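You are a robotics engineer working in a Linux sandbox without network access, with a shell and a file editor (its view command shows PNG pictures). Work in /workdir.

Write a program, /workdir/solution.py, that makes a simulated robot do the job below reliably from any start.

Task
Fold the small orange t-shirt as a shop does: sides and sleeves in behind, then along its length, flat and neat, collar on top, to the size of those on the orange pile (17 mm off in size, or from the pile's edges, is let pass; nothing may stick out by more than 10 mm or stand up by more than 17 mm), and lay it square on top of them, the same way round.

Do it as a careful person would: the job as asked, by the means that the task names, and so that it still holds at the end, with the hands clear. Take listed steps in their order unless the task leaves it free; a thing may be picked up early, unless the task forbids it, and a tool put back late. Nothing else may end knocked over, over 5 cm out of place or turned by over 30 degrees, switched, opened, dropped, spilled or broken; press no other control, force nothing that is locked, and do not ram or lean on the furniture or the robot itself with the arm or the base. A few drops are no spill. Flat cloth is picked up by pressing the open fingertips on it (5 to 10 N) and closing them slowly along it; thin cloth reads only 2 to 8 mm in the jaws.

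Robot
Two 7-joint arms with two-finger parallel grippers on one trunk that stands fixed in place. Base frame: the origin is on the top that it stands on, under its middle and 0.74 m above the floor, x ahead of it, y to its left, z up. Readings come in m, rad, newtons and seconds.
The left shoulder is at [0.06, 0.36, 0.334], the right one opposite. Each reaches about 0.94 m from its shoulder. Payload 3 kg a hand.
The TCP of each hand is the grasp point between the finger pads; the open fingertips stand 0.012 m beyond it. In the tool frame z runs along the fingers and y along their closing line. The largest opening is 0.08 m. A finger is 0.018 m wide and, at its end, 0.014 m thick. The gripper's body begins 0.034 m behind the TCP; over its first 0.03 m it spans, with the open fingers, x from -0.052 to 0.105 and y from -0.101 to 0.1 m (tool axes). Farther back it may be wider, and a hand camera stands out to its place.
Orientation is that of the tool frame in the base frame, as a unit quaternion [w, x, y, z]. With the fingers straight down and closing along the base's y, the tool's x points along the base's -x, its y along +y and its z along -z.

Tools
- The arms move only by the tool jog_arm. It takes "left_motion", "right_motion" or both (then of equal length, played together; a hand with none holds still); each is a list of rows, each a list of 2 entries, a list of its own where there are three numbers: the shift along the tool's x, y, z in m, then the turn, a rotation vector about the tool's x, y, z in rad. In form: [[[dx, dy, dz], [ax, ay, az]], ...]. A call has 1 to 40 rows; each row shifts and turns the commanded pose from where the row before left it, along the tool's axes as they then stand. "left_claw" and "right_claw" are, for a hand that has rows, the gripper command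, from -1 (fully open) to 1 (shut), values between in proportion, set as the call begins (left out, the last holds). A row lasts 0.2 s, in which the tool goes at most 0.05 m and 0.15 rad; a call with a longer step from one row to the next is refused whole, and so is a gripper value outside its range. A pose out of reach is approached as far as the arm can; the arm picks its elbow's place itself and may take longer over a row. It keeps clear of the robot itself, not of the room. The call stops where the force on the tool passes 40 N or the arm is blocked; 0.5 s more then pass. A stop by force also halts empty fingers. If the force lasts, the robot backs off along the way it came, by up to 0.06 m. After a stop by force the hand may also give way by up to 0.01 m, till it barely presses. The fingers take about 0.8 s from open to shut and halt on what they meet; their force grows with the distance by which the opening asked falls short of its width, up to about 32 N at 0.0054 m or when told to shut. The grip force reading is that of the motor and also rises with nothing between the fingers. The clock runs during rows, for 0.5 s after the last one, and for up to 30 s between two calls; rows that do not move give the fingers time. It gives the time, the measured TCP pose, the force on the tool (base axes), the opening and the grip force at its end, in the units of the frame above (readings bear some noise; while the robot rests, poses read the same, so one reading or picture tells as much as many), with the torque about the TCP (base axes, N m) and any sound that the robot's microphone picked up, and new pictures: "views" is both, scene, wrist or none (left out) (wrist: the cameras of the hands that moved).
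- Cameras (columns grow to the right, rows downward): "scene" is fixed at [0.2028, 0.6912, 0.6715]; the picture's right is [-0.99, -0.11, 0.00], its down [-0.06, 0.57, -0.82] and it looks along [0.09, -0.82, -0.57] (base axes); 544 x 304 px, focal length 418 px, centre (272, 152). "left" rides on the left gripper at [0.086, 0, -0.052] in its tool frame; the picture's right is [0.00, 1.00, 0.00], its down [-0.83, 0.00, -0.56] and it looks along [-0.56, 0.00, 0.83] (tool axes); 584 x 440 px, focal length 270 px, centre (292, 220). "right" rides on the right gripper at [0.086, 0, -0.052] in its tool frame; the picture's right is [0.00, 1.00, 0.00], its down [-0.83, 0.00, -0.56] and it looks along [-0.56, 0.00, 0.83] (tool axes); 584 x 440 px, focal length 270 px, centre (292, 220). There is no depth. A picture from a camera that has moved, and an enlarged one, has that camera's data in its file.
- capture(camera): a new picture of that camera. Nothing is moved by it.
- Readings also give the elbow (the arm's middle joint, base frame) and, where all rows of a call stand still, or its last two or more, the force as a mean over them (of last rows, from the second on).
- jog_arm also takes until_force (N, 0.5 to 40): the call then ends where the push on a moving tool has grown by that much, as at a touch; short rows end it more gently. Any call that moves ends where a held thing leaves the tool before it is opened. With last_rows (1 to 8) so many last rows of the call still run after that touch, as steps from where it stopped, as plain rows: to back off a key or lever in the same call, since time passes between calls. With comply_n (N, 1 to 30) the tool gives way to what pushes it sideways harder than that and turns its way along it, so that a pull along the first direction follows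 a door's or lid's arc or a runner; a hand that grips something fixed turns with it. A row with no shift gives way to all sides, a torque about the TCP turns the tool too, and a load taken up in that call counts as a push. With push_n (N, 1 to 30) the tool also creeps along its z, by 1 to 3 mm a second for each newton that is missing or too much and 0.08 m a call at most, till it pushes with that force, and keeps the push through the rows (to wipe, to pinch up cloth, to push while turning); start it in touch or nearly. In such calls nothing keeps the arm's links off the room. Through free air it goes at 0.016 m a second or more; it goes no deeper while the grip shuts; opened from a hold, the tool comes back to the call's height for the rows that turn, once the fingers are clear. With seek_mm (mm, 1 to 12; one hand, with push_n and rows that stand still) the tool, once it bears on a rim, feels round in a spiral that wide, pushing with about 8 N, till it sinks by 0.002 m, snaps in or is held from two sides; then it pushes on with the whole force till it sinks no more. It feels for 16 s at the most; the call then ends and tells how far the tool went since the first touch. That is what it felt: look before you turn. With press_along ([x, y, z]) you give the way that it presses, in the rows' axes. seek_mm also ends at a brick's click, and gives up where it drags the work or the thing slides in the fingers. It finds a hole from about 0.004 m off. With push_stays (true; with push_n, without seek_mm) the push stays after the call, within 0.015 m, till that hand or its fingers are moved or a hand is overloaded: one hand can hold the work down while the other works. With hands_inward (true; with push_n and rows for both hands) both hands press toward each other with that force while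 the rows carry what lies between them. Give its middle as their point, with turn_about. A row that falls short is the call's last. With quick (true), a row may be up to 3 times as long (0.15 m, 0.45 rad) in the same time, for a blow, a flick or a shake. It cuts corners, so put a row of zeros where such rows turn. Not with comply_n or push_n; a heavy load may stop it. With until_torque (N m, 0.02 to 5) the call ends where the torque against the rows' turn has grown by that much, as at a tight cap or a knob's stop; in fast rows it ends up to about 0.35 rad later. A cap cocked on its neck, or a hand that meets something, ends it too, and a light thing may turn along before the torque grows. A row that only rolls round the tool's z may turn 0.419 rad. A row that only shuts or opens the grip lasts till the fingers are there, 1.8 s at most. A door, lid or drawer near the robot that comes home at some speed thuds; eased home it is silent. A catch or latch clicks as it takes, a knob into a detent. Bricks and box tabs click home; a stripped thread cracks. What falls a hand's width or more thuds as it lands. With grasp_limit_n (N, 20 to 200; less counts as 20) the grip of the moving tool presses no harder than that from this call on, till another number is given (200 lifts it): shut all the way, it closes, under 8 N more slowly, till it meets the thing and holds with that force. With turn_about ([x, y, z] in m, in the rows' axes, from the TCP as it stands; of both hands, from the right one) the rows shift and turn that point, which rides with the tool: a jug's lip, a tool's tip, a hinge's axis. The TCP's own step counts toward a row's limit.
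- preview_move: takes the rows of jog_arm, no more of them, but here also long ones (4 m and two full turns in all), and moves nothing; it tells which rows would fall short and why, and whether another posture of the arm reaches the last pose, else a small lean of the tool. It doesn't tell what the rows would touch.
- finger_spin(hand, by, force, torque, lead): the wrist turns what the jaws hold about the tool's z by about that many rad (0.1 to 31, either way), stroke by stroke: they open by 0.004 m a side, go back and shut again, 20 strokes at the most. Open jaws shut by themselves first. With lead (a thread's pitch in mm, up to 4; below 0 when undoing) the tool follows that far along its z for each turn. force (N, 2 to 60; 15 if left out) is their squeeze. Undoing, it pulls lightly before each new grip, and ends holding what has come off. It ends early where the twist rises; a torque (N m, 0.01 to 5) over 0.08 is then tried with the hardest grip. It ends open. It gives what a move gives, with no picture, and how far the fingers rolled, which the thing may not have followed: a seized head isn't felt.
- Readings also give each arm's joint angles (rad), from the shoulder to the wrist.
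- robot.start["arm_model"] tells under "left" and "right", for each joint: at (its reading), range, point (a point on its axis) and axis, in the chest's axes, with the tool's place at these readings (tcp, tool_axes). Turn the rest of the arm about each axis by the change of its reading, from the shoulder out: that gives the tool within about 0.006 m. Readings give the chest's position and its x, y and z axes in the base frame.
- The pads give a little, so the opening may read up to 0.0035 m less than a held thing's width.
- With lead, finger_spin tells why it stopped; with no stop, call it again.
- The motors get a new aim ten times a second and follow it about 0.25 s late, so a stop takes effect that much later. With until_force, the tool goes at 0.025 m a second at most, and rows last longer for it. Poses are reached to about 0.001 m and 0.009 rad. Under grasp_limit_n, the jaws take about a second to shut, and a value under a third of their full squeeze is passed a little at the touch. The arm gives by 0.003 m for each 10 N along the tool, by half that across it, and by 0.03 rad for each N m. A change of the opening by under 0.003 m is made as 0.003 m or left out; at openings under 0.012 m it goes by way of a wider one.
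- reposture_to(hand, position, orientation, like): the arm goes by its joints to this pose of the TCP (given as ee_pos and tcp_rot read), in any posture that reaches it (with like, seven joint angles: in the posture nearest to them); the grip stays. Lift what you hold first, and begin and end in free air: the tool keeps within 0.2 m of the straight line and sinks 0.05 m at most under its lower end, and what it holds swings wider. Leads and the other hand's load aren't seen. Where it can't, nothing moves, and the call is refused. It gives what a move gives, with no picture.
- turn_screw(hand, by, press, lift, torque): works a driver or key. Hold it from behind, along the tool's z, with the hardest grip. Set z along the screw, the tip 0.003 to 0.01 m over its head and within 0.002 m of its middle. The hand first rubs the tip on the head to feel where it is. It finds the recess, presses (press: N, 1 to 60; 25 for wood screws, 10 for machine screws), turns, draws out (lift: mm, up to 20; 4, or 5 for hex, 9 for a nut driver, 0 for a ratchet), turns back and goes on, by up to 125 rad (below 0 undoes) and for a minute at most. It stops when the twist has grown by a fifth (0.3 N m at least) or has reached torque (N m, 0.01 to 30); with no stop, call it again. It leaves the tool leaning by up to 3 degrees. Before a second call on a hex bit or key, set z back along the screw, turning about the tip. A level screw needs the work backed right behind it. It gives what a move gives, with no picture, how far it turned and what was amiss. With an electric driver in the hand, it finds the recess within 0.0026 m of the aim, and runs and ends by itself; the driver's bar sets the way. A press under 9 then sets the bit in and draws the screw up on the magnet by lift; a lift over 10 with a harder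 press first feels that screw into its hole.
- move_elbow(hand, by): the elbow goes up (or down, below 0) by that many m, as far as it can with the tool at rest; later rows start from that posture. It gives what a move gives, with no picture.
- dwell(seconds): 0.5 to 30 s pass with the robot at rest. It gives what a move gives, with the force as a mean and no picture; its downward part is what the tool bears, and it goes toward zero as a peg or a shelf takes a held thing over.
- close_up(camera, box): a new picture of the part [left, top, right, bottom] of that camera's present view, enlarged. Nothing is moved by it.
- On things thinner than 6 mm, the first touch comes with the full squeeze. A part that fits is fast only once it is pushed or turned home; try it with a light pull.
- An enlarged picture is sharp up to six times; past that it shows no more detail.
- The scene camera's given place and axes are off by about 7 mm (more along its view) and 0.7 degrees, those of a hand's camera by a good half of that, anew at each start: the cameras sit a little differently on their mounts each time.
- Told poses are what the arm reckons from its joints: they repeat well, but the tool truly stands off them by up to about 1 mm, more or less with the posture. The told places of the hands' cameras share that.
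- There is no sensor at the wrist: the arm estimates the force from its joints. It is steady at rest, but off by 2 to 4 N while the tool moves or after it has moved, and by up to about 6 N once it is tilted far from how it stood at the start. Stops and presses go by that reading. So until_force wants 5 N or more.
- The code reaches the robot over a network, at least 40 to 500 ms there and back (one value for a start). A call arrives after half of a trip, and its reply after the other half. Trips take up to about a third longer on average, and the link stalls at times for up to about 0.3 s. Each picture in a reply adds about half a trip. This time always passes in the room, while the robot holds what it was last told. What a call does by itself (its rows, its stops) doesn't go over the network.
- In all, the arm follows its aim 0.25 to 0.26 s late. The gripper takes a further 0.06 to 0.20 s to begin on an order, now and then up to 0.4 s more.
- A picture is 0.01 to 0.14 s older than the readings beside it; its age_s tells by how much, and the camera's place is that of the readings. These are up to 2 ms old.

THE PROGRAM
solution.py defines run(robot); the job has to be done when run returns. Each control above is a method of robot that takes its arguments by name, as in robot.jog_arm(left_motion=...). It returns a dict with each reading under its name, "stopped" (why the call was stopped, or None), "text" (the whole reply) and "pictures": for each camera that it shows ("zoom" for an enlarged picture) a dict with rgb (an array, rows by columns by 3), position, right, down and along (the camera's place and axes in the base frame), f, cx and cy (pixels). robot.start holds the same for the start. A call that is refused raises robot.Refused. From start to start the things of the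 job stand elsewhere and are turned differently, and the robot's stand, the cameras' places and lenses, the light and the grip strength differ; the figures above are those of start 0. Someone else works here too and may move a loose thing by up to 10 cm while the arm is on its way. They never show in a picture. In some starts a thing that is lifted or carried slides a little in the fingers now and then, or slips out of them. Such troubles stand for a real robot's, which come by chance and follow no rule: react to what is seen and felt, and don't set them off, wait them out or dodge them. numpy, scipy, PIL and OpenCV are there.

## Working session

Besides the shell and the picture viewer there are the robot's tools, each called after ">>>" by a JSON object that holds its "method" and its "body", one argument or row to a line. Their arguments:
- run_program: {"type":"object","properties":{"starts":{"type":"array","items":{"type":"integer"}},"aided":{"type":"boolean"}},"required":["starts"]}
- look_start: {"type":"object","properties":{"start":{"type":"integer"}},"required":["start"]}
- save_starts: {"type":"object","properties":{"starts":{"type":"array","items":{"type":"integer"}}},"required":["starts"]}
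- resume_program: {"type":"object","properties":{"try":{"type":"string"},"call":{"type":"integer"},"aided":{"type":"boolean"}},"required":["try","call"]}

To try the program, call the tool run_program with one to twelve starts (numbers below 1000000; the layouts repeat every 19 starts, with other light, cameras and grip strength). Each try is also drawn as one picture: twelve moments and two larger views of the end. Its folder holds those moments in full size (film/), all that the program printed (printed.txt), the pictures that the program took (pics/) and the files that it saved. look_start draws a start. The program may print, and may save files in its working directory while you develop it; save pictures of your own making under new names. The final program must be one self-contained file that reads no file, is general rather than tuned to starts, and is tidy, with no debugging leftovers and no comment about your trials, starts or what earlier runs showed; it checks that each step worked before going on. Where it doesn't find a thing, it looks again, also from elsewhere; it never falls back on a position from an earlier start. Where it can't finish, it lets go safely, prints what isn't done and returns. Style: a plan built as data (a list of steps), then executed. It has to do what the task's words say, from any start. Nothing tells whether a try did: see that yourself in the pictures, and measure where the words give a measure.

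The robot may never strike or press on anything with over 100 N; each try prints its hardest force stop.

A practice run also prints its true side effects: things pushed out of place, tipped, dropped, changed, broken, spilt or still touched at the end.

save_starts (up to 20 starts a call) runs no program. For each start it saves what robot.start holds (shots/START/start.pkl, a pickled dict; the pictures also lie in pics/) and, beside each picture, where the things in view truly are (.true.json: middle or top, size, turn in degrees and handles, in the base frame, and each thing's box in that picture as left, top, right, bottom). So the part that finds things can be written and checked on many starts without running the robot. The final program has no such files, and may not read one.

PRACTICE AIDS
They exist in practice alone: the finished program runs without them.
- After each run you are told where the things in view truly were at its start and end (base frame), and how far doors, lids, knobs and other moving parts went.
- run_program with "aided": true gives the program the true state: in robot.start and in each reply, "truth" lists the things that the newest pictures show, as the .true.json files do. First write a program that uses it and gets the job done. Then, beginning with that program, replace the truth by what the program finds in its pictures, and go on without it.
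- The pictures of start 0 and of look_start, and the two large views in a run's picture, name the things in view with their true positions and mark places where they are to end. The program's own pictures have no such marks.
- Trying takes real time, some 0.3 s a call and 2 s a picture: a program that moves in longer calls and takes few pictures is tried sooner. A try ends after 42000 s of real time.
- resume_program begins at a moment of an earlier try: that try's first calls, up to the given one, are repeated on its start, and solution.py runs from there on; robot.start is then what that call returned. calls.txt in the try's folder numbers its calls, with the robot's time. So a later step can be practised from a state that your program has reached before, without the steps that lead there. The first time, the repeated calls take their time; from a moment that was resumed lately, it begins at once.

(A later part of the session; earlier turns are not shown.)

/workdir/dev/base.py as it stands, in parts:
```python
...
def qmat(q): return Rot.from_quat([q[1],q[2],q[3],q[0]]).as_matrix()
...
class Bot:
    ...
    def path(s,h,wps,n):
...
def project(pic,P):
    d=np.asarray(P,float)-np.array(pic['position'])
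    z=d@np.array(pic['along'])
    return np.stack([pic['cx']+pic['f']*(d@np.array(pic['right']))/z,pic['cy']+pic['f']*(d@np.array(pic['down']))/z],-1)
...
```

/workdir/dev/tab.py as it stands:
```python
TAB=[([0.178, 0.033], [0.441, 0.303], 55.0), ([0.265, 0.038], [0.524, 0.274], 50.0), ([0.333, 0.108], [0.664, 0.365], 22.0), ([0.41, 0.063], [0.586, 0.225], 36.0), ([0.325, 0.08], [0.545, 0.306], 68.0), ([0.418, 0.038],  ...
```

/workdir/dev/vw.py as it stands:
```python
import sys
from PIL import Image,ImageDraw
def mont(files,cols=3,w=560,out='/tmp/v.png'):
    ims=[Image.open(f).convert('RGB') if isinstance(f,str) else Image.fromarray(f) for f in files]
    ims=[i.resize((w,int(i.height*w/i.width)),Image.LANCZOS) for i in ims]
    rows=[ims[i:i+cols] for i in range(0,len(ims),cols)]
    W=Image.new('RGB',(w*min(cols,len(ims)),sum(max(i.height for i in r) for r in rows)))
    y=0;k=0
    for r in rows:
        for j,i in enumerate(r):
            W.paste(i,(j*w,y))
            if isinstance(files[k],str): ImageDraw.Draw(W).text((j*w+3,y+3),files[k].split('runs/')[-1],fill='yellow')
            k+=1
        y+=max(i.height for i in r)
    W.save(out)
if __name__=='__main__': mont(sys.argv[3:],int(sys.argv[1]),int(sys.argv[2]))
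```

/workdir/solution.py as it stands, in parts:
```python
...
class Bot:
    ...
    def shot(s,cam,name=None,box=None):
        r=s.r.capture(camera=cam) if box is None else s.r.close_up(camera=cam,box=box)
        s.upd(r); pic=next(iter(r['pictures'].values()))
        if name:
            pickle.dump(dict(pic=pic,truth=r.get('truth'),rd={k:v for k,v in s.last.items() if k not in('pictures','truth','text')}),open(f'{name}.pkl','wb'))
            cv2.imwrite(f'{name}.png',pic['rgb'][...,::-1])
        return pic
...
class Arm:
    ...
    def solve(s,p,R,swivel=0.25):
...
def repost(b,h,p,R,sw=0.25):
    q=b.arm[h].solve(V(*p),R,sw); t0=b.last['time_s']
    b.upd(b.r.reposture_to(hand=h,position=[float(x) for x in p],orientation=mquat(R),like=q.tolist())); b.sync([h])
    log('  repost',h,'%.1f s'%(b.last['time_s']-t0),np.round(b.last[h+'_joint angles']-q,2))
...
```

View /tmp/v.png

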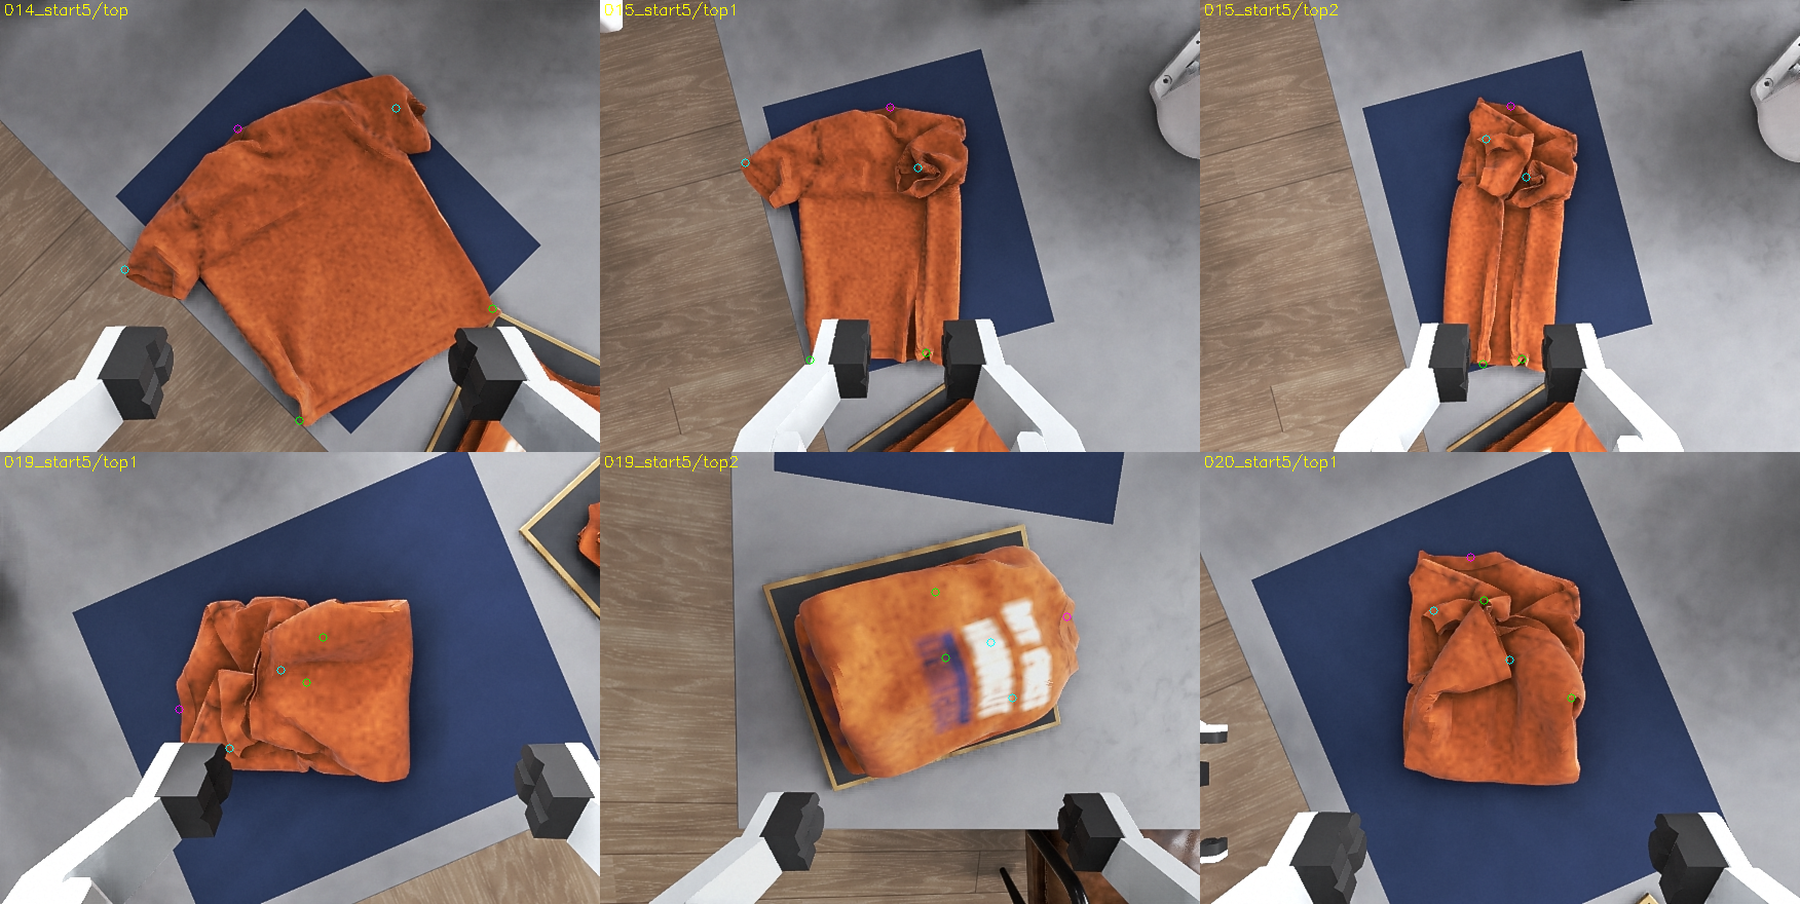

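```bash
cd /workdir; python3 - <<'E'
import pickle,numpy as np,sys,glob
sys.path.insert(0,'dev')
from base import *
from tab import TAB
d=pickle.load(open('shots/5/start.pkl','rb'))
print(d.keys()); print({k:(v if k!='rgb' else v.shape) for k,v in d['pictures']['left'].items()})
print(d['arm_model']['left'])
for k in range(19):
    d=pickle.load(open(f'shots/{k}/start.pkl','rb')); p=d['pictures']['left']; R=qmat(d['left_tcp_rot']); 
    print(k,np.round(d['left_ee_pos'],2),np.round(d['right_ee_pos'],2),p['f'],p['cx'],p['cy'],R.T@(np.array(p['position'])-d['left_ee_pos']),R.T@np.array(p['along']))
z=pickle.load(open('runs/019_start5/top1.pkl','rb'))['pic']; print(z['rgb'].shape,z['f'],z['cx'],z['cy'])
E
```

```text
dict_keys(['stopped', 'text', 'time_s', 'left_ee_pos', 'left_tcp_rot', 'left_wrist_force', 'left_torque', 'left_grip_width', 'left_grasp_force', 'left_joint angles', 'left_elbow', 'right_ee_pos', 'right_tcp_rot', 'right_wrist_force', 'right_torque', 'right_grip_width', 'right_grasp_force', 'right_joint angles', 'right_elbow', 'chest position', 'chest axes', 'pictures', 'arm_model'])
{'position': array([0.5023, 0.3312, 0.3418]), 'right': array([ 0.0003,  1.    , -0.0009]), 'down': array([0.8265, 0.0003, 0.563 ]), 'along': array([ 0.563 , -0.0009, -0.8265]), 'f': 269.6, 'cx': 292.0, 'cy': 220.0, 'age_s': 0.1, 'rgb': (440, 584, 3)}
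{'at': [0.04014, -0.00838, 0.01501, 2.19528, 0.0007, 0.95417, 0.05463], 'range': [[-2.86234, 2.86234], [-1.72788, 1.72788], [-2.86234, 2.86234], [0.10472, 3.03687], [-2.86234, 2.86234], [-0.57596, 3.12414], [-3.64774, 2.07694]], 'point': [[0.06, 0.36, 0.0], [0.06, 0.36, 0.0], [0.0573, 0.3601, 0.316], [0.1397, 0.3556, 0.3167], [0.5002, 0.3357, 0.1621], [0.5002, 0.3357, 0.1621], [0.5881, 0.3308, 0.0552]], 'axis': [[0.0, 0.0, -1.0], [0.0401, 0.9992, 0.0], [0.0084, -0.0003, -1.0], [0.0551, 0.9985, 0.0001], [-0.8149, 0.0449, 0.5779], [0.0547, 0.9985, -0.0005], [-0.0005, 0.0005, 1.0]], 'slides': [False, False, False, False, False, False, False], 'tcp': [0.5882, 0.3308, -0.0448], 'tool_axes': [[-1.0, 0.0001, -0.0005], [0.0001, 1.0, -0.0005], [0.0005, -0.0005, -1.0]]}
0 [0.49 0.28 0.28] [ 0.52 -0.13  0.29] 269.6 292.0 220.0 [ 0.087  -0.0007 -0.0526] [-0.5635 -0.0009  0.8262]
1 [0.44 0.36 0.34] [ 0.64 -0.03  0.27] 269.6 292.0 220.0 [ 0.0887 -0.0004 -0.0516] [-0.5617 -0.0009  0.8273]
2 [0.5  0.39 0.31] [ 0.65 -0.14  0.28] 269.6 292.0 220.0 [ 0.0868 -0.0005 -0.0525] [-0.5617 -0.0007  0.8274]
3 [0.49 0.26 0.26] [ 0.62 -0.16  0.27] 269.6 292.0 220.0 [ 0.0872  0.0001 -0.0527] [-0.5609 -0.0001  0.8278]
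4 [0.54 0.37 0.34] [ 0.5  -0.12  0.26] 269.6 292.0 220.0 [ 0.0872  0.0004 -0.0524] [-0.5617  0.0017  0.8273]
5 [0.59 0.33 0.29] [ 0.56 -0.23  0.31] 269.6 292.0 220.0 [ 0.0859  0.0005 -0.0525] [-0.563  -0.0009  0.8265]
6 [0.48 0.27 0.36] [ 0.6  -0.25  0.3 ] 269.6 292.0 220.0 [ 0.0854  0.     -0.053 ] [-0.5614  0.0002  0.8275]
7 [0.45 0.5  0.36] [ 0.48 -0.02  0.31] 269.6 292.0 220.0 [ 0.0864 -0.0007 -0.0523] [-0.5618  0.      0.8272]
8 [0.58 0.31 0.26] [ 0.58 -0.16  0.31] 269.6 292.0 220.0 [ 0.0865 -0.0007 -0.0523] [-0.5623 -0.0013  0.827 ]
9 [0.61 0.34 0.3 ] [ 0.63 -0.16  0.26] 269.6 292.0 220.0 [ 0.0861  0.0009 -0.0529] [-0.5609 -0.0003  0.8279]
10 [0.57 0.26 0.29] [ 0.53 -0.16  0.31] 269.6 292.0 220.0 [ 0.087   0.0003 -0.0523] [-0.5625  0.      0.8268]
11 [0.49 0.4  0.34] [ 0.52 -0.1   0.31] 269.6 292.0 220.0 [ 0.086   0.0004 -0.0525] [-0.5638  0.0012  0.826 ]
12 [0.47 0.48 0.32] [ 0.52 -0.04  0.33] 269.6 292.0 220.0 [ 0.0861 -0.0004 -0.0524] [-0.564  -0.0014  0.8257]
13 [0.61 0.32 0.31] [ 0.54 -0.21  0.34] 269.6 292.0 220.0 [ 0.087   0.     -0.0527] [-0.5623 -0.0013  0.8269]
14 [0.53 0.41 0.31] [ 0.62 -0.09  0.34] 269.6 292.0 220.0 [ 0.087  -0.0004 -0.0523] [-0.5632  0.      0.8264]
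15 [0.49 0.46 0.33] [0.48 0.03 0.33] 269.6 292.0 220.0 [ 0.0872  0.0003 -0.053 ] [-0.5618  0.0023  0.8273]
16 [0.64 0.21 0.34] [ 0.57 -0.26  0.27] 269.6 292.0 220.0 [ 0.0858 -0.0003 -0.0527] [-0.5627 -0.0002  0.8268]
17 [0.53 0.19 0.27] [ 0.5  -0.23  0.35] 269.6 292.0 220.0 [ 0.0861  0.0003 -0.0523] [-0.5617  0.0015  0.8274]
18 [0.67 0.12 0.29] [ 0.59 -0.37  0.31] 269.6 292.0 220.0 [ 0.0869 -0.0004 -0.0528] [-0.5629  0.0006  0.8266]
(440, 584, 3) 363.8 357.5 180.9
```

```bash
cd /workdir; python3 - <<'E'
import pickle,numpy as np,sys,glob
sys.path.insert(0,'dev')
from base import *
from tab import TAB
from vw import mont
ims=[]
fs=sorted(glob.glob('runs/005_start*/a.pkl')+glob.glob('runs/010_start*/a.pkl'),key=lambda f:int(f.split('start')[1].split('/')[0]))
for f in fs:
    k=int(f.split('start')[1].split('/')[0])
    p=pickle.load(open(f,'rb'))['pic']
    res=0.003
    S,T=np.meshgrid(np.arange(-0.2,1.0,res),np.arange(0.25,-0.6,-res))
    P=np.stack([(S-T)/2**.5,(S+T)/2**.5,0*S],-1); uv=project(p,P).astype(np.float32)-0.5
    o=cv2.remap(p['rgb'],uv[...,0],uv[...,1],cv2.INTER_LINEAR)
    x=o.astype(np.float32)+4
    blue=((x[...,2]-x[...,0])/(x[...,2]+x[...,0])>0.2)&(x.sum(-1)>60)
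    blue=cv2.morphologyEx(blue.astype(np.uint8),cv2.MORPH_OPEN,np.ones((7,7)))
    n,lab,st,_=cv2.connectedComponentsWithStats(blue); m=np.isin(lab,[i for i in range(1,n) if st[i,4]>0.15*st[1:,4].max()])
    pts=np.stack([S[m],T[m]],-1).astype(np.float32); (c,wh,an)=cv2.minAreaRect(pts)
    b=cv2.boxPoints((c,wh,an)); 
    B=TAB[k][1]; bs,bt=(B[0]+B[1])/2**.5,(B[1]-B[0])/2**.5
    print(k,'mat s %.3f..%.3f t %.3f..%.3f ang %.1f'%(b[:,0].min(),b[:,0].max(),b[:,1].min(),b[:,1].max(),(an+45)%90-45),np.round(wh,3),'board %.3f %.3f yaw %d'%(bs,bt,TAB[k][2]-45))
    for s in np.arange(-0.2,1,0.1): cv2.line(o,(int((s+0.2)/res),0),(int((s+0.2)/res),999),(0,160,0),1)
    for t in np.arange(-0.5,0.3,0.1): cv2.line(o,(0,int((0.25-t)/res)),(999,int((0.25-t)/res)),(0,160,0),1)
    cv2.putText(o,str(k),(3,20),0,0.7,(255,255,0),2); ims.append(o)
mont(ims,5,400)
E
```

```text
0 mat s -0.044..0.397 t -0.311..0.040 ang 0.0 [0.351 0.441] board 0.526 -0.098 yaw 10
1 mat s -0.005..0.442 t -0.305..0.052 ang 0.0 [0.447 0.357] board 0.564 -0.177 yaw 5
2 mat s 0.099..0.550 t -0.416..-0.055 ang -0.5 [0.357 0.448] board 0.728 -0.211 yaw -23
3 mat s 0.106..0.550 t -0.464..-0.110 ang 0.0 [0.444 0.354] board 0.573 -0.255 yaw -9
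5 mat s 0.109..0.553 t -0.455..-0.101 ang 0.0 [0.354 0.444] board 0.725 -0.301 yaw 19
6 mat s 0.007..0.454 t -0.410..-0.053 ang 0.0 [0.357 0.447] board 0.583 -0.205 yaw 12
7 mat s 0.055..0.502 t -0.302..0.055 ang 0.0 [0.357 0.447] board 0.663 -0.087 yaw -19
8 mat s 0.004..0.442 t -0.359..-0.008 ang 0.0 [0.438 0.351] board 0.506 -0.186 yaw 9
9 mat s 0.058..0.499 t -0.404..-0.053 ang 0.0 [0.351 0.441] board 0.629 -0.195 yaw 28
10 mat s 0.000..0.000 t 0.000..0.000 ang 0.0 [0. 0.] board 0.590 -0.238 yaw -9
11 mat s 0.115..0.559 t -0.356..-0.002 ang 0.0 [0.354 0.444] board 0.715 -0.172 yaw 14
12 mat s 0.013..0.454 t -0.308..0.043 ang 0.0 [0.351 0.441] board 0.559 -0.122 yaw 9
13 mat s 0.010..0.454 t -0.410..-0.056 ang 0.0 [0.354 0.444] board 0.517 -0.282 yaw -2
14 mat s 0.013..0.454 t -0.302..0.049 ang 0.0 [0.351 0.441] board 0.560 -0.151 yaw 14
15 mat s 0.107..0.555 t -0.306..0.053 ang 0.5 [0.445 0.355] board 0.689 -0.094 yaw 20
16 mat s 0.055..0.496 t -0.449..-0.101 ang 0.0 [0.348 0.441] board 0.621 -0.281 yaw -1
17 mat s -0.003..0.449 t -0.417..-0.055 ang -0.5 [0.358 0.448] board 0.611 -0.262 yaw -18
18 mat s -0.092..0.352 t -0.360..-0.002 ang -0.5 [0.354 0.441] board 0.429 -0.158 yaw 11
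```

View /tmp/v.png

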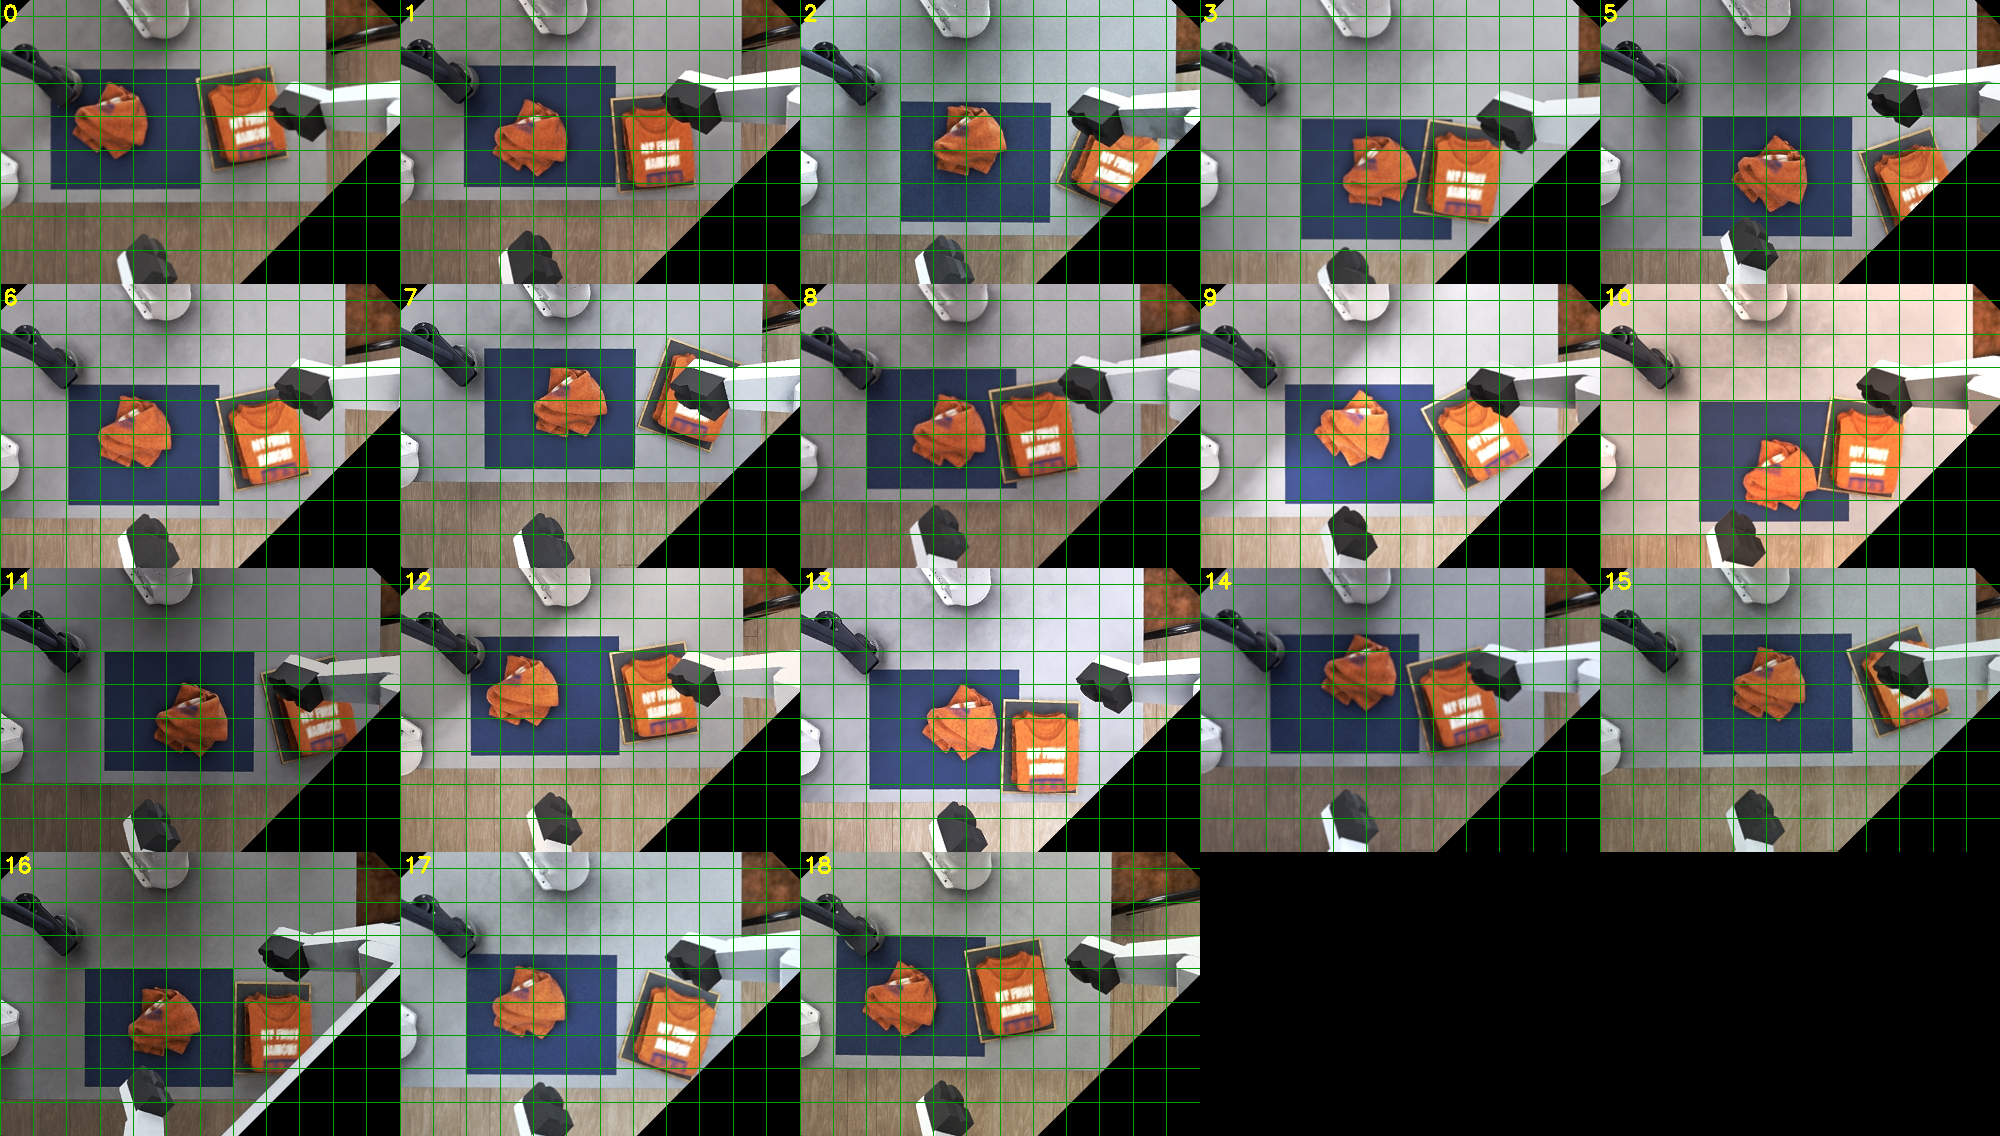

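```bash
mkdir -p /workdir/src; cd /workdir/src; cat > a_core.py <<'E'
"""Fold a t-shirt as a shop does and lay it on the pile of folded ones.

Positions are in the table frame: the base frame turned so that x runs along the working
mat, away from the robot, and y across it, away from the table's open edge. Lengths are in
metres and angles in degrees. The job is the list PLAN at the end of the file.
"""
from collections import namedtuple

import cv2
import numpy as np
from scipy import ndimage
from scipy.spatial.transform import Rotation

LEFT, RIGHT = "left", "right"
HANDS = (LEFT, RIGHT)
UP = np.array([0.0, 0.0, 1.0])
STILL = [[0.0, 0.0, 0.0], [0.0, 0.0, 0.0]]


class Setback(Exception):
    """A step did not work."""


# ---------------------------------------------------------------- geometry

def point(x, y, z=0.0):
    return np.array([x, y, z], float)


def level(p, z=0.0):
    return point(p[0], p[1], z)


def span(v):
    return float(np.hypot(v[0], v[1]))


def heading(angle):
    return point(np.cos(np.radians(angle)), np.sin(np.radians(angle)))


def bearing(v):
    return float(np.degrees(np.arctan2(v[1], v[0])))


def wrap(angle, period=360.0):
    return (angle + period / 2) % period - period / 2


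def turn(axis, angle):
    return Rotation.from_rotvec(np.radians(angle) * np.asarray(axis, float)).as_matrix()


def facing(yaw, pitch=0.0):
    """Fingers down, closing across `yaw`; with `pitch` they point forward along it."""
    return turn(UP, yaw) @ turn((0, -1, 0), pitch) @ np.diag([-1.0, 1.0, -1.0])


def leaning(rotation, toward, angle):
    """The same hand with its wrist tipped toward a horizontal direction."""
    return turn(np.cross(UP, toward), angle) @ rotation


def yaw_of(rotation):
    return bearing(rotation[:, 1]) - 90.0


class Frame:
    """A place on the table with a direction `along` and one `across`, to its right."""

    def __init__(self, origin, angle):
        self.origin, self.angle = level(origin), angle
        self.along, self.across = heading(angle), heading(angle - 90)

    def at(self, along, across, z=0.0):
        return self.origin + along * self.along + across * self.across + z * UP

    def local(self, points):
        offset = np.asarray(points)[..., :2] - self.origin[:2]
        return offset @ self.along[:2], offset @ self.across[:2]


# ---------------------------------------------------------------- the arms

class Arm:
    """Kinematics of one arm in the base frame, to choose postures with the elbow out."""

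    def __init__(self, model, chest):
        self.rest = np.array(model["at"])
        self.low, self.high = np.array(model["range"]).T
        self.points = np.array(model["point"]) + chest
        self.axes = np.array(model["axis"], float)
        self.axes /= np.linalg.norm(self.axes, axis=1)[:, None]
        self.tcp = np.array(model["tcp"]) + chest
        self.tool = Rotation.from_matrix(np.array(model["tool_axes"]).T).as_matrix()
        self.shoulder = self.points[0]

    def forward(self, joints):
        turns = Rotation.from_rotvec(self.axes * (joints - self.rest)[:, None]).as_matrix()
        rotation, shift, points, axes = np.eye(3), np.zeros(3), [], []
        for step, pivot, axis in zip(turns, self.points, self.axes):
            points.append(rotation @ pivot + shift)
            axes.append(rotation @ axis)
            shift = shift + rotation @ (pivot - step @ pivot)
            rotation = rotation @ step
        return rotation @ self.tcp + shift, rotation @ self.tool, np.array(points), np.array(axes)

    def swivel(self, joints):
        """How far the elbow is swung out from its highest place (rad)."""
        points = self.forward(joints)[2]
        reach, elbow = points[4] - points[0], points[3] - points[0]
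        side = np.cross(UP, reach)
        top = np.cross(reach, side) / np.linalg.norm(reach)
        return np.arctan2(np.sign(self.shoulder[1]) * (elbow @ side), elbow @ top)

    def posture(self, position, rotation, swivel):
        """Joint angles for a pose, or None where it is out of reach."""
        azimuth = np.radians(bearing(position - self.shoulder))
        for wrist in (-0.8, -2.6, 1.0):
            joints = np.array([-azimuth, 0.2, 0.0, 2.2, 0.0, 0.6, wrist])
            for _ in range(60):
                tcp, tool, points, axes = self.forward(joints)
                swing = self.swivel(joints)
                slope = [(self.swivel(joints + 1e-4 * e) - swing) / 1e-4 for e in np.eye(7)]
                jacobian = np.vstack([np.cross(axes, tcp - points).T, axes.T, 0.05 * np.array(slope)])
                twist = Rotation.from_matrix(rotation @ tool.T).as_rotvec()
                error = np.r_[position - tcp, twist, 0.05 * (swivel - swing)]
                step = jacobian.T @ np.linalg.solve(jacobian @ jacobian.T + 1e-5 * np.eye(7), error)
                largest = np.abs(step).max()
                joints = np.clip(joints + step * 0.4 / max(largest, 0.4), self.low + 0.05, self.high - 0.05)
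                if largest < 1e-3:
                    break
            if np.linalg.norm(error[:3]) + 0.2 * np.linalg.norm(twist) < 0.003:
                return joints
        return None


class Rig:
    """The robot, commanded in the table frame."""

    FINGERTIP = 0.012                    # beyond the TCP
    WRIST = 0.207                        # behind the TCP
    WRIST_REACH = (0.31, 0.76)           # from the shoulder
    EASY_YAW = {LEFT: -45.0, RIGHT: 45.0}  # middle of the wrist's travel, from the arm's line
    CAMERA_PITCH = -23.0                 # keeps the fingers out of the middle of a top view

    def __init__(self, robot, table_angle):
        self.robot, self.now = robot, dict(robot.start)
        self.axes = turn(UP, table_angle)
        self.holding = set()
        chest = np.array(self.now["chest position"])
        self.arms = {hand: Arm(self.now["arm_model"][hand], chest) for hand in HANDS}
        self.mounts = {hand: self.camera_mount(hand) for hand in HANDS}

    def call(self, tool, **arguments):
        try:
            reply = getattr(self.robot, tool)(**arguments)
        except self.robot.Refused as refusal:
            raise Setback(f"{tool} was refused: {refusal}") from refusal
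        self.now.update(reply)
        return reply

    def position(self, hand):
        return self.axes.T @ np.array(self.now[hand + "_ee_pos"])

    def rotation(self, hand):
        return self.axes.T @ Rotation.from_quat(np.roll(self.now[hand + "_tcp_rot"], -1)).as_matrix()

    def shoulder(self, hand):
        return self.axes.T @ self.arms[hand].shoulder

    def grip_yaw(self, hand, position, closing):
        """Of the two yaws that close the fingers along a direction, the easier one."""
        easy = bearing(position - self.shoulder(hand)) + self.EASY_YAW[hand]
        return easy + wrap(bearing(closing) - 90 - easy, 180)

    def within_reach(self, hand, position, rotation):
        """The rotation, tipped as little as needed to keep the wrist in the arm's range."""
        outward = heading(bearing(position - self.shoulder(hand)))
        for angle in sorted(range(-60, 40, 3), key=abs):
            tipped = leaning(rotation, outward, angle)
            reach = np.linalg.norm(position - self.WRIST * tipped[:, 2] - self.shoulder(hand))
            if self.WRIST_REACH[0] <= reach <= self.WRIST_REACH[1]:
                return tipped
        return rotation

    def rows(self, paths, step):
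        """jog_arm rows that take the hands through their poses in time with each other."""
        legs = {}
        for hand, poses in paths.items():
            position, rotation = self.position(hand), self.rotation(hand)
            legs[hand] = []
            for goal, aim in poses:
                aim = rotation if aim is None else self.within_reach(hand, goal, aim)
                twist = Rotation.from_matrix(rotation.T @ aim).as_rotvec()
                legs[hand].append((rotation, goal - position, twist))
                position, rotation = goal, aim
        rows = {hand: [] for hand in paths}
        for together in zip(*legs.values()):
            count = 1 + int(max(max(np.linalg.norm(shift) / step, np.linalg.norm(twist) / 0.14)
                                for _, shift, twist in together))
            for hand, (rotation, shift, twist) in zip(legs, together):
                for done in range(count):
                    tool = rotation @ Rotation.from_rotvec(twist * done / count).as_matrix()
                    rows[hand].append([(tool.T @ shift / count).tolist(), (twist / count).tolist()])
        return rows

    def move(self, paths, step=0.045, opening=None, rest=0, **touch):
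        """Go through {hand: [(position, rotation or None), ...]}; True if ended by a touch."""
        rows = {hand: part + [STILL] * rest for hand, part in self.rows(paths, step).items()}
        claws = {} if opening is None else {hand + "_claw": 1 - opening / 0.04 for hand in paths}
        for first in range(0, len(next(iter(rows.values()))), 40):
            motions = {hand + "_motion": part[first:first + 40] for hand, part in rows.items()}
            stopped = self.call("jog_arm", **motions, **claws, **touch)["stopped"]
            self.check_grips()
            if stopped and touch:
                return True
            if stopped:
                raise Setback(f"the arm was stopped: {stopped}")
        for hand, poses in paths.items():
            if not touch and np.linalg.norm(self.position(hand) - poses[-1][0]) > 0.03:
                raise Setback(f"the {hand} hand did not get to its place")
        return False

    def shift(self, shifts, **options):
        """Move hands by a list of offsets from where they are, without turning them."""
        paths = {hand: [(self.position(hand) + offset, None) for offset in offsets]
                 for hand, offsets in shifts.items()}
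        return self.move(paths, **options)

    def travel(self, hand, position, rotation, swivel=0.3):
        """Take an empty hand through free air to a pose, with the elbow up and out."""
        rotation = self.within_reach(hand, position, rotation)
        place, tool = self.axes @ position, self.axes @ rotation
        joints = self.arms[hand].posture(place, tool, swivel)
        if joints is None:
            raise Setback(f"the {hand} arm cannot reach {np.round(position, 2)}")
        orientation = np.roll(Rotation.from_matrix(tool).as_quat(), 1)
        reply = self.call("reposture_to", hand=hand, position=place.tolist(),
                          orientation=orientation.tolist(), like=joints.tolist())
        if reply["stopped"]:
            raise Setback(f"the arm was stopped: {reply['stopped']}")

    def check_grips(self):
        lost = {hand for hand in self.holding if self.now[hand + "_grip_width"] < 0.0006}
        self.holding -= lost
        if lost:
            raise Setback(f"no cloth in the {' and '.join(sorted(lost))} hand")

    def pinch(self, grips, opening=0.04):
        """Press open fingertips on the cloth at {hand: (place, rotation)} and shut them."""
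        self.move({hand: [(place + 0.07 * UP, rotation)] for hand, (place, rotation) in grips.items()},
                  opening=opening)
        self.move({hand: [(place + 0.017 * UP, None)] for hand, (place, _) in grips.items()}, step=0.02)
        still = {hand + "_motion": [STILL] * 2 for hand in grips}
        self.call("jog_arm", **still, push_n=6)
        self.call("jog_arm", **still, **{hand + "_claw": 1 for hand in grips}, push_n=6)
        self.holding |= set(grips)
        self.check_grips()

    def release(self, ways, opening=0.026):
        """Open a little, slip off the cloth's edge by {hand: offset} and rise, opening fully."""
        self.holding -= set(ways)
        self.shift({hand: [0 * UP] for hand in ways}, opening=opening, rest=1)
        self.shift({hand: [way, way + 0.06 * UP] for hand, way in ways.items()}, step=0.03)
        self.shift({hand: [0.07 * UP] for hand in ways}, opening=0.08)

    def camera_mount(self, hand):
        """The hand camera's place in the tool frame, and its focal length."""
        picture = self.now["pictures"][hand]
        offset = self.axes.T @ picture["position"] - self.position(hand)
        return self.rotation(hand).T @ offset, picture["f"]

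    def look(self, hand, centre, half, height, yaw):
        """A picture from `height` above `centre` that covers `half` to either side."""
        rotation = facing(yaw, self.CAMERA_PITCH)
        offset, focal = self.mounts[hand]
        self.travel(hand, level(centre, height) - rotation @ offset, rotation)
        return self.snap(hand, focal * half / height)

    def snap(self, hand, half_width):
        """A new picture of the middle of a hand camera's view, `half_width` pixels each way."""
        wide, high = min(half_width, 292), min(0.76 * half_width, 168)
        box = [int(292 - wide), int(168 - high), int(292 + wide), int(168 + high)]
        reply = self.call("close_up", camera=hand, box=box)
        return Picture(reply["pictures"]["zoom"], self.axes)
E
cat > t_reach.py <<'E'
class Picture:
    def __init__(s,p,axes): s.rgb=p['rgb']
def log(*a):
    with open('log.txt','a') as f: print(*a,file=f)
np.set_printoptions(precision=3,suppress=True,linewidth=200)
def run(robot):
    rig=Rig(robot,45)
    def go(tag,paths,**k):
        try: rig.move(paths,**k)
        except Setback as e: log('   !!',e)
        log(tag,'t=%.0f'%rig.now['time_s'],*[(h[0],P[-1][0],rig.position(h)-P[-1][0],'ang %.0f'%np.degrees(Rotation.from_matrix(rig.rotation(h).T@P[-1][1]).magnitude()),'sw %.2f'%rig.arms[h].swivel(np.array(rig.now[h+'_joint angles'])),np.array(rig.now[h+'_wrist_force'])) for h,P in paths.items()],[l for l in rig.now['text'].split('\n') if 'reach' in l or 'near' in l or 'clear' in l])
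    def tr(h,*a,**k):
        try: rig.travel(h,*a,**k)
        except Setback as e: log('   !! travel',h,e)
    tr(LEFT,point(0.6,0.0,0.3),facing(-30))
    for yaw,sw in ((-15,0.3),(-15,0.7),(20,0.5)):
        tr(RIGHT,point(0.1,-0.33,0.2),facing(yaw),sw)
        for p in ((0.17,-0.05,0.15),(0.18,0.0,0.12),(0.19,0.03,0.12),(0.20,0.06,0.12),(0.21,0.09,0.12)):
            go(f'apex{yaw},{sw}',{RIGHT:[(point(*p),facing(yaw))]})
        go('back',{RIGHT:[(point(0.17,-0.1,0.15),facing(yaw))]})
    for lean,half,tc in ((25,0.055,-0.24),(15,0.06,-0.24),(8,0.065,-0.24)):
        RL,RR=facing(-90,lean),facing(90,lean)
        tr(RIGHT,point(0.41,tc-0.16,0.15),RR); tr(LEFT,point(0.41,tc+0.16,0.15),RL)
        go(f'hem{lean}',{LEFT:[(point(0.41,tc+half,0.1),RL)],RIGHT:[(point(0.41,tc-half,0.1),RR)]})
        for x,z in ((0.25,0.15),(0.12,0.1),(0.08,0.08),(0.05,0.08)):
            go('  ',{LEFT:[(point(x,tc+half,z),RL)],RIGHT:[(point(x,tc-half,z),RR)]})
        go('  back',{LEFT:[(point(0.25,tc+half+0.05,0.2),RL)],RIGHT:[(point(0.25,tc-half-0.1,0.2),RR)]})
    S=Frame(point(0.45,-0.17),163)
    tr(RIGHT,S.at(0.3,-0.24,0.12),facing(-17)); tr(LEFT,S.at(0.01,-0.14,0.12),facing(-17))
    for l,z in ((-0.1,0.42),(-0.36,0.38),(-0.24,0.33),(-0.05,0.2),(0.12,0.08)):
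        go('lay',{LEFT:[(S.at(0.01,l,z),facing(-17))],RIGHT:[(S.at(0.3,l,z+0.1),facing(-17))]})
    p=rig.look(LEFT,point(0.35,-0.2),0.5,0.6,-90); cv2.imwrite('a.png',p.rgb[...,::-1])
E
cat a_core.py t_reach.py > ../solution.py
```

```text
(no output)
```

>>> {"method": "run_program", "body": {
  "starts": [2],
  "aided": true
}}

```text
start 2: the program crashed; ended at 117 s after 54 calls; force stops 0; side effects: none; picture: runs/021_start2/film.png
truly, at the start (base frame, m): small orange t-shirt middle [0.333, 0.108, 0.022], its own corners (two of the hem, then the upper outer ends) [[0.388, 0.105, 0.003], [0.326, 0.104, 0.002], [0.332, 0.178, 0.001], [0.319, -0.015, 0.001]], the middle of its top edge [0.276, 0.097, 0.002], 22% lying open; folded orange t-shirt middle [0.67, 0.362, 0.037], turned 23.0 degrees; folded orange t-shirt middle [0.661, 0.365, 0.016], turned 20.0 degrees; shirt board middle [0.664, 0.365, 0.003], turned 22.0 degrees
truly, at the end (base frame, m): small orange t-shirt middle [0.333, 0.108, 0.022], its own corners (two of the hem, then the upper outer ends) [[0.388, 0.105, 0.003], [0.326, 0.104, 0.002], [0.332, 0.178, 0.001], [0.319, -0.015, 0.001]], the middle of its top edge [0.276, 0.097, 0.002], 22% lying open; folded orange t-shirt middle [0.661, 0.365, 0.016], turned 20.0 degrees; folded orange t-shirt middle [0.67, 0.362, 0.037], turned 23.0 degrees; shirt board middle [0.664, 0.365, 0.003], turned 22.0 degrees
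Traceback (most recent call last):
  File "solution.py", line 157, in call
    reply = getattr(self.robot, tool)(**arguments)
Refused: it found no way there; nothing moved

The above exception was the direct cause of the following exception:

Traceback (most recent call last):
  File "solution.py", line 318, in run
    p=rig.look(LEFT,point(0.35,-0.2),0.5,0.6,-90); cv2.imwrite('a.png',p.rgb[...,::-1])
  File "solution.py", line 278, in look
    self.travel(hand, level(centre, height) - rotation @ offset, rotation)
    ~~~~~~~~~~~^^^^^^^^^^^^^^^^^^^^^^^^^^^^^^^^^^^^^^^^^^^^^^^^^^^^^^^^^^^
  File "solution.py", line 239, in travel
    reply = self.call("reposture_to", hand=hand, position=place.tolist(),
  File "solution.py", line 159, in call
    raise Setback(f"{tool} was refused: {refusal}") from refusal
<run_path>.Setback: reposture_to was refused: it found no way there; nothing moved
```

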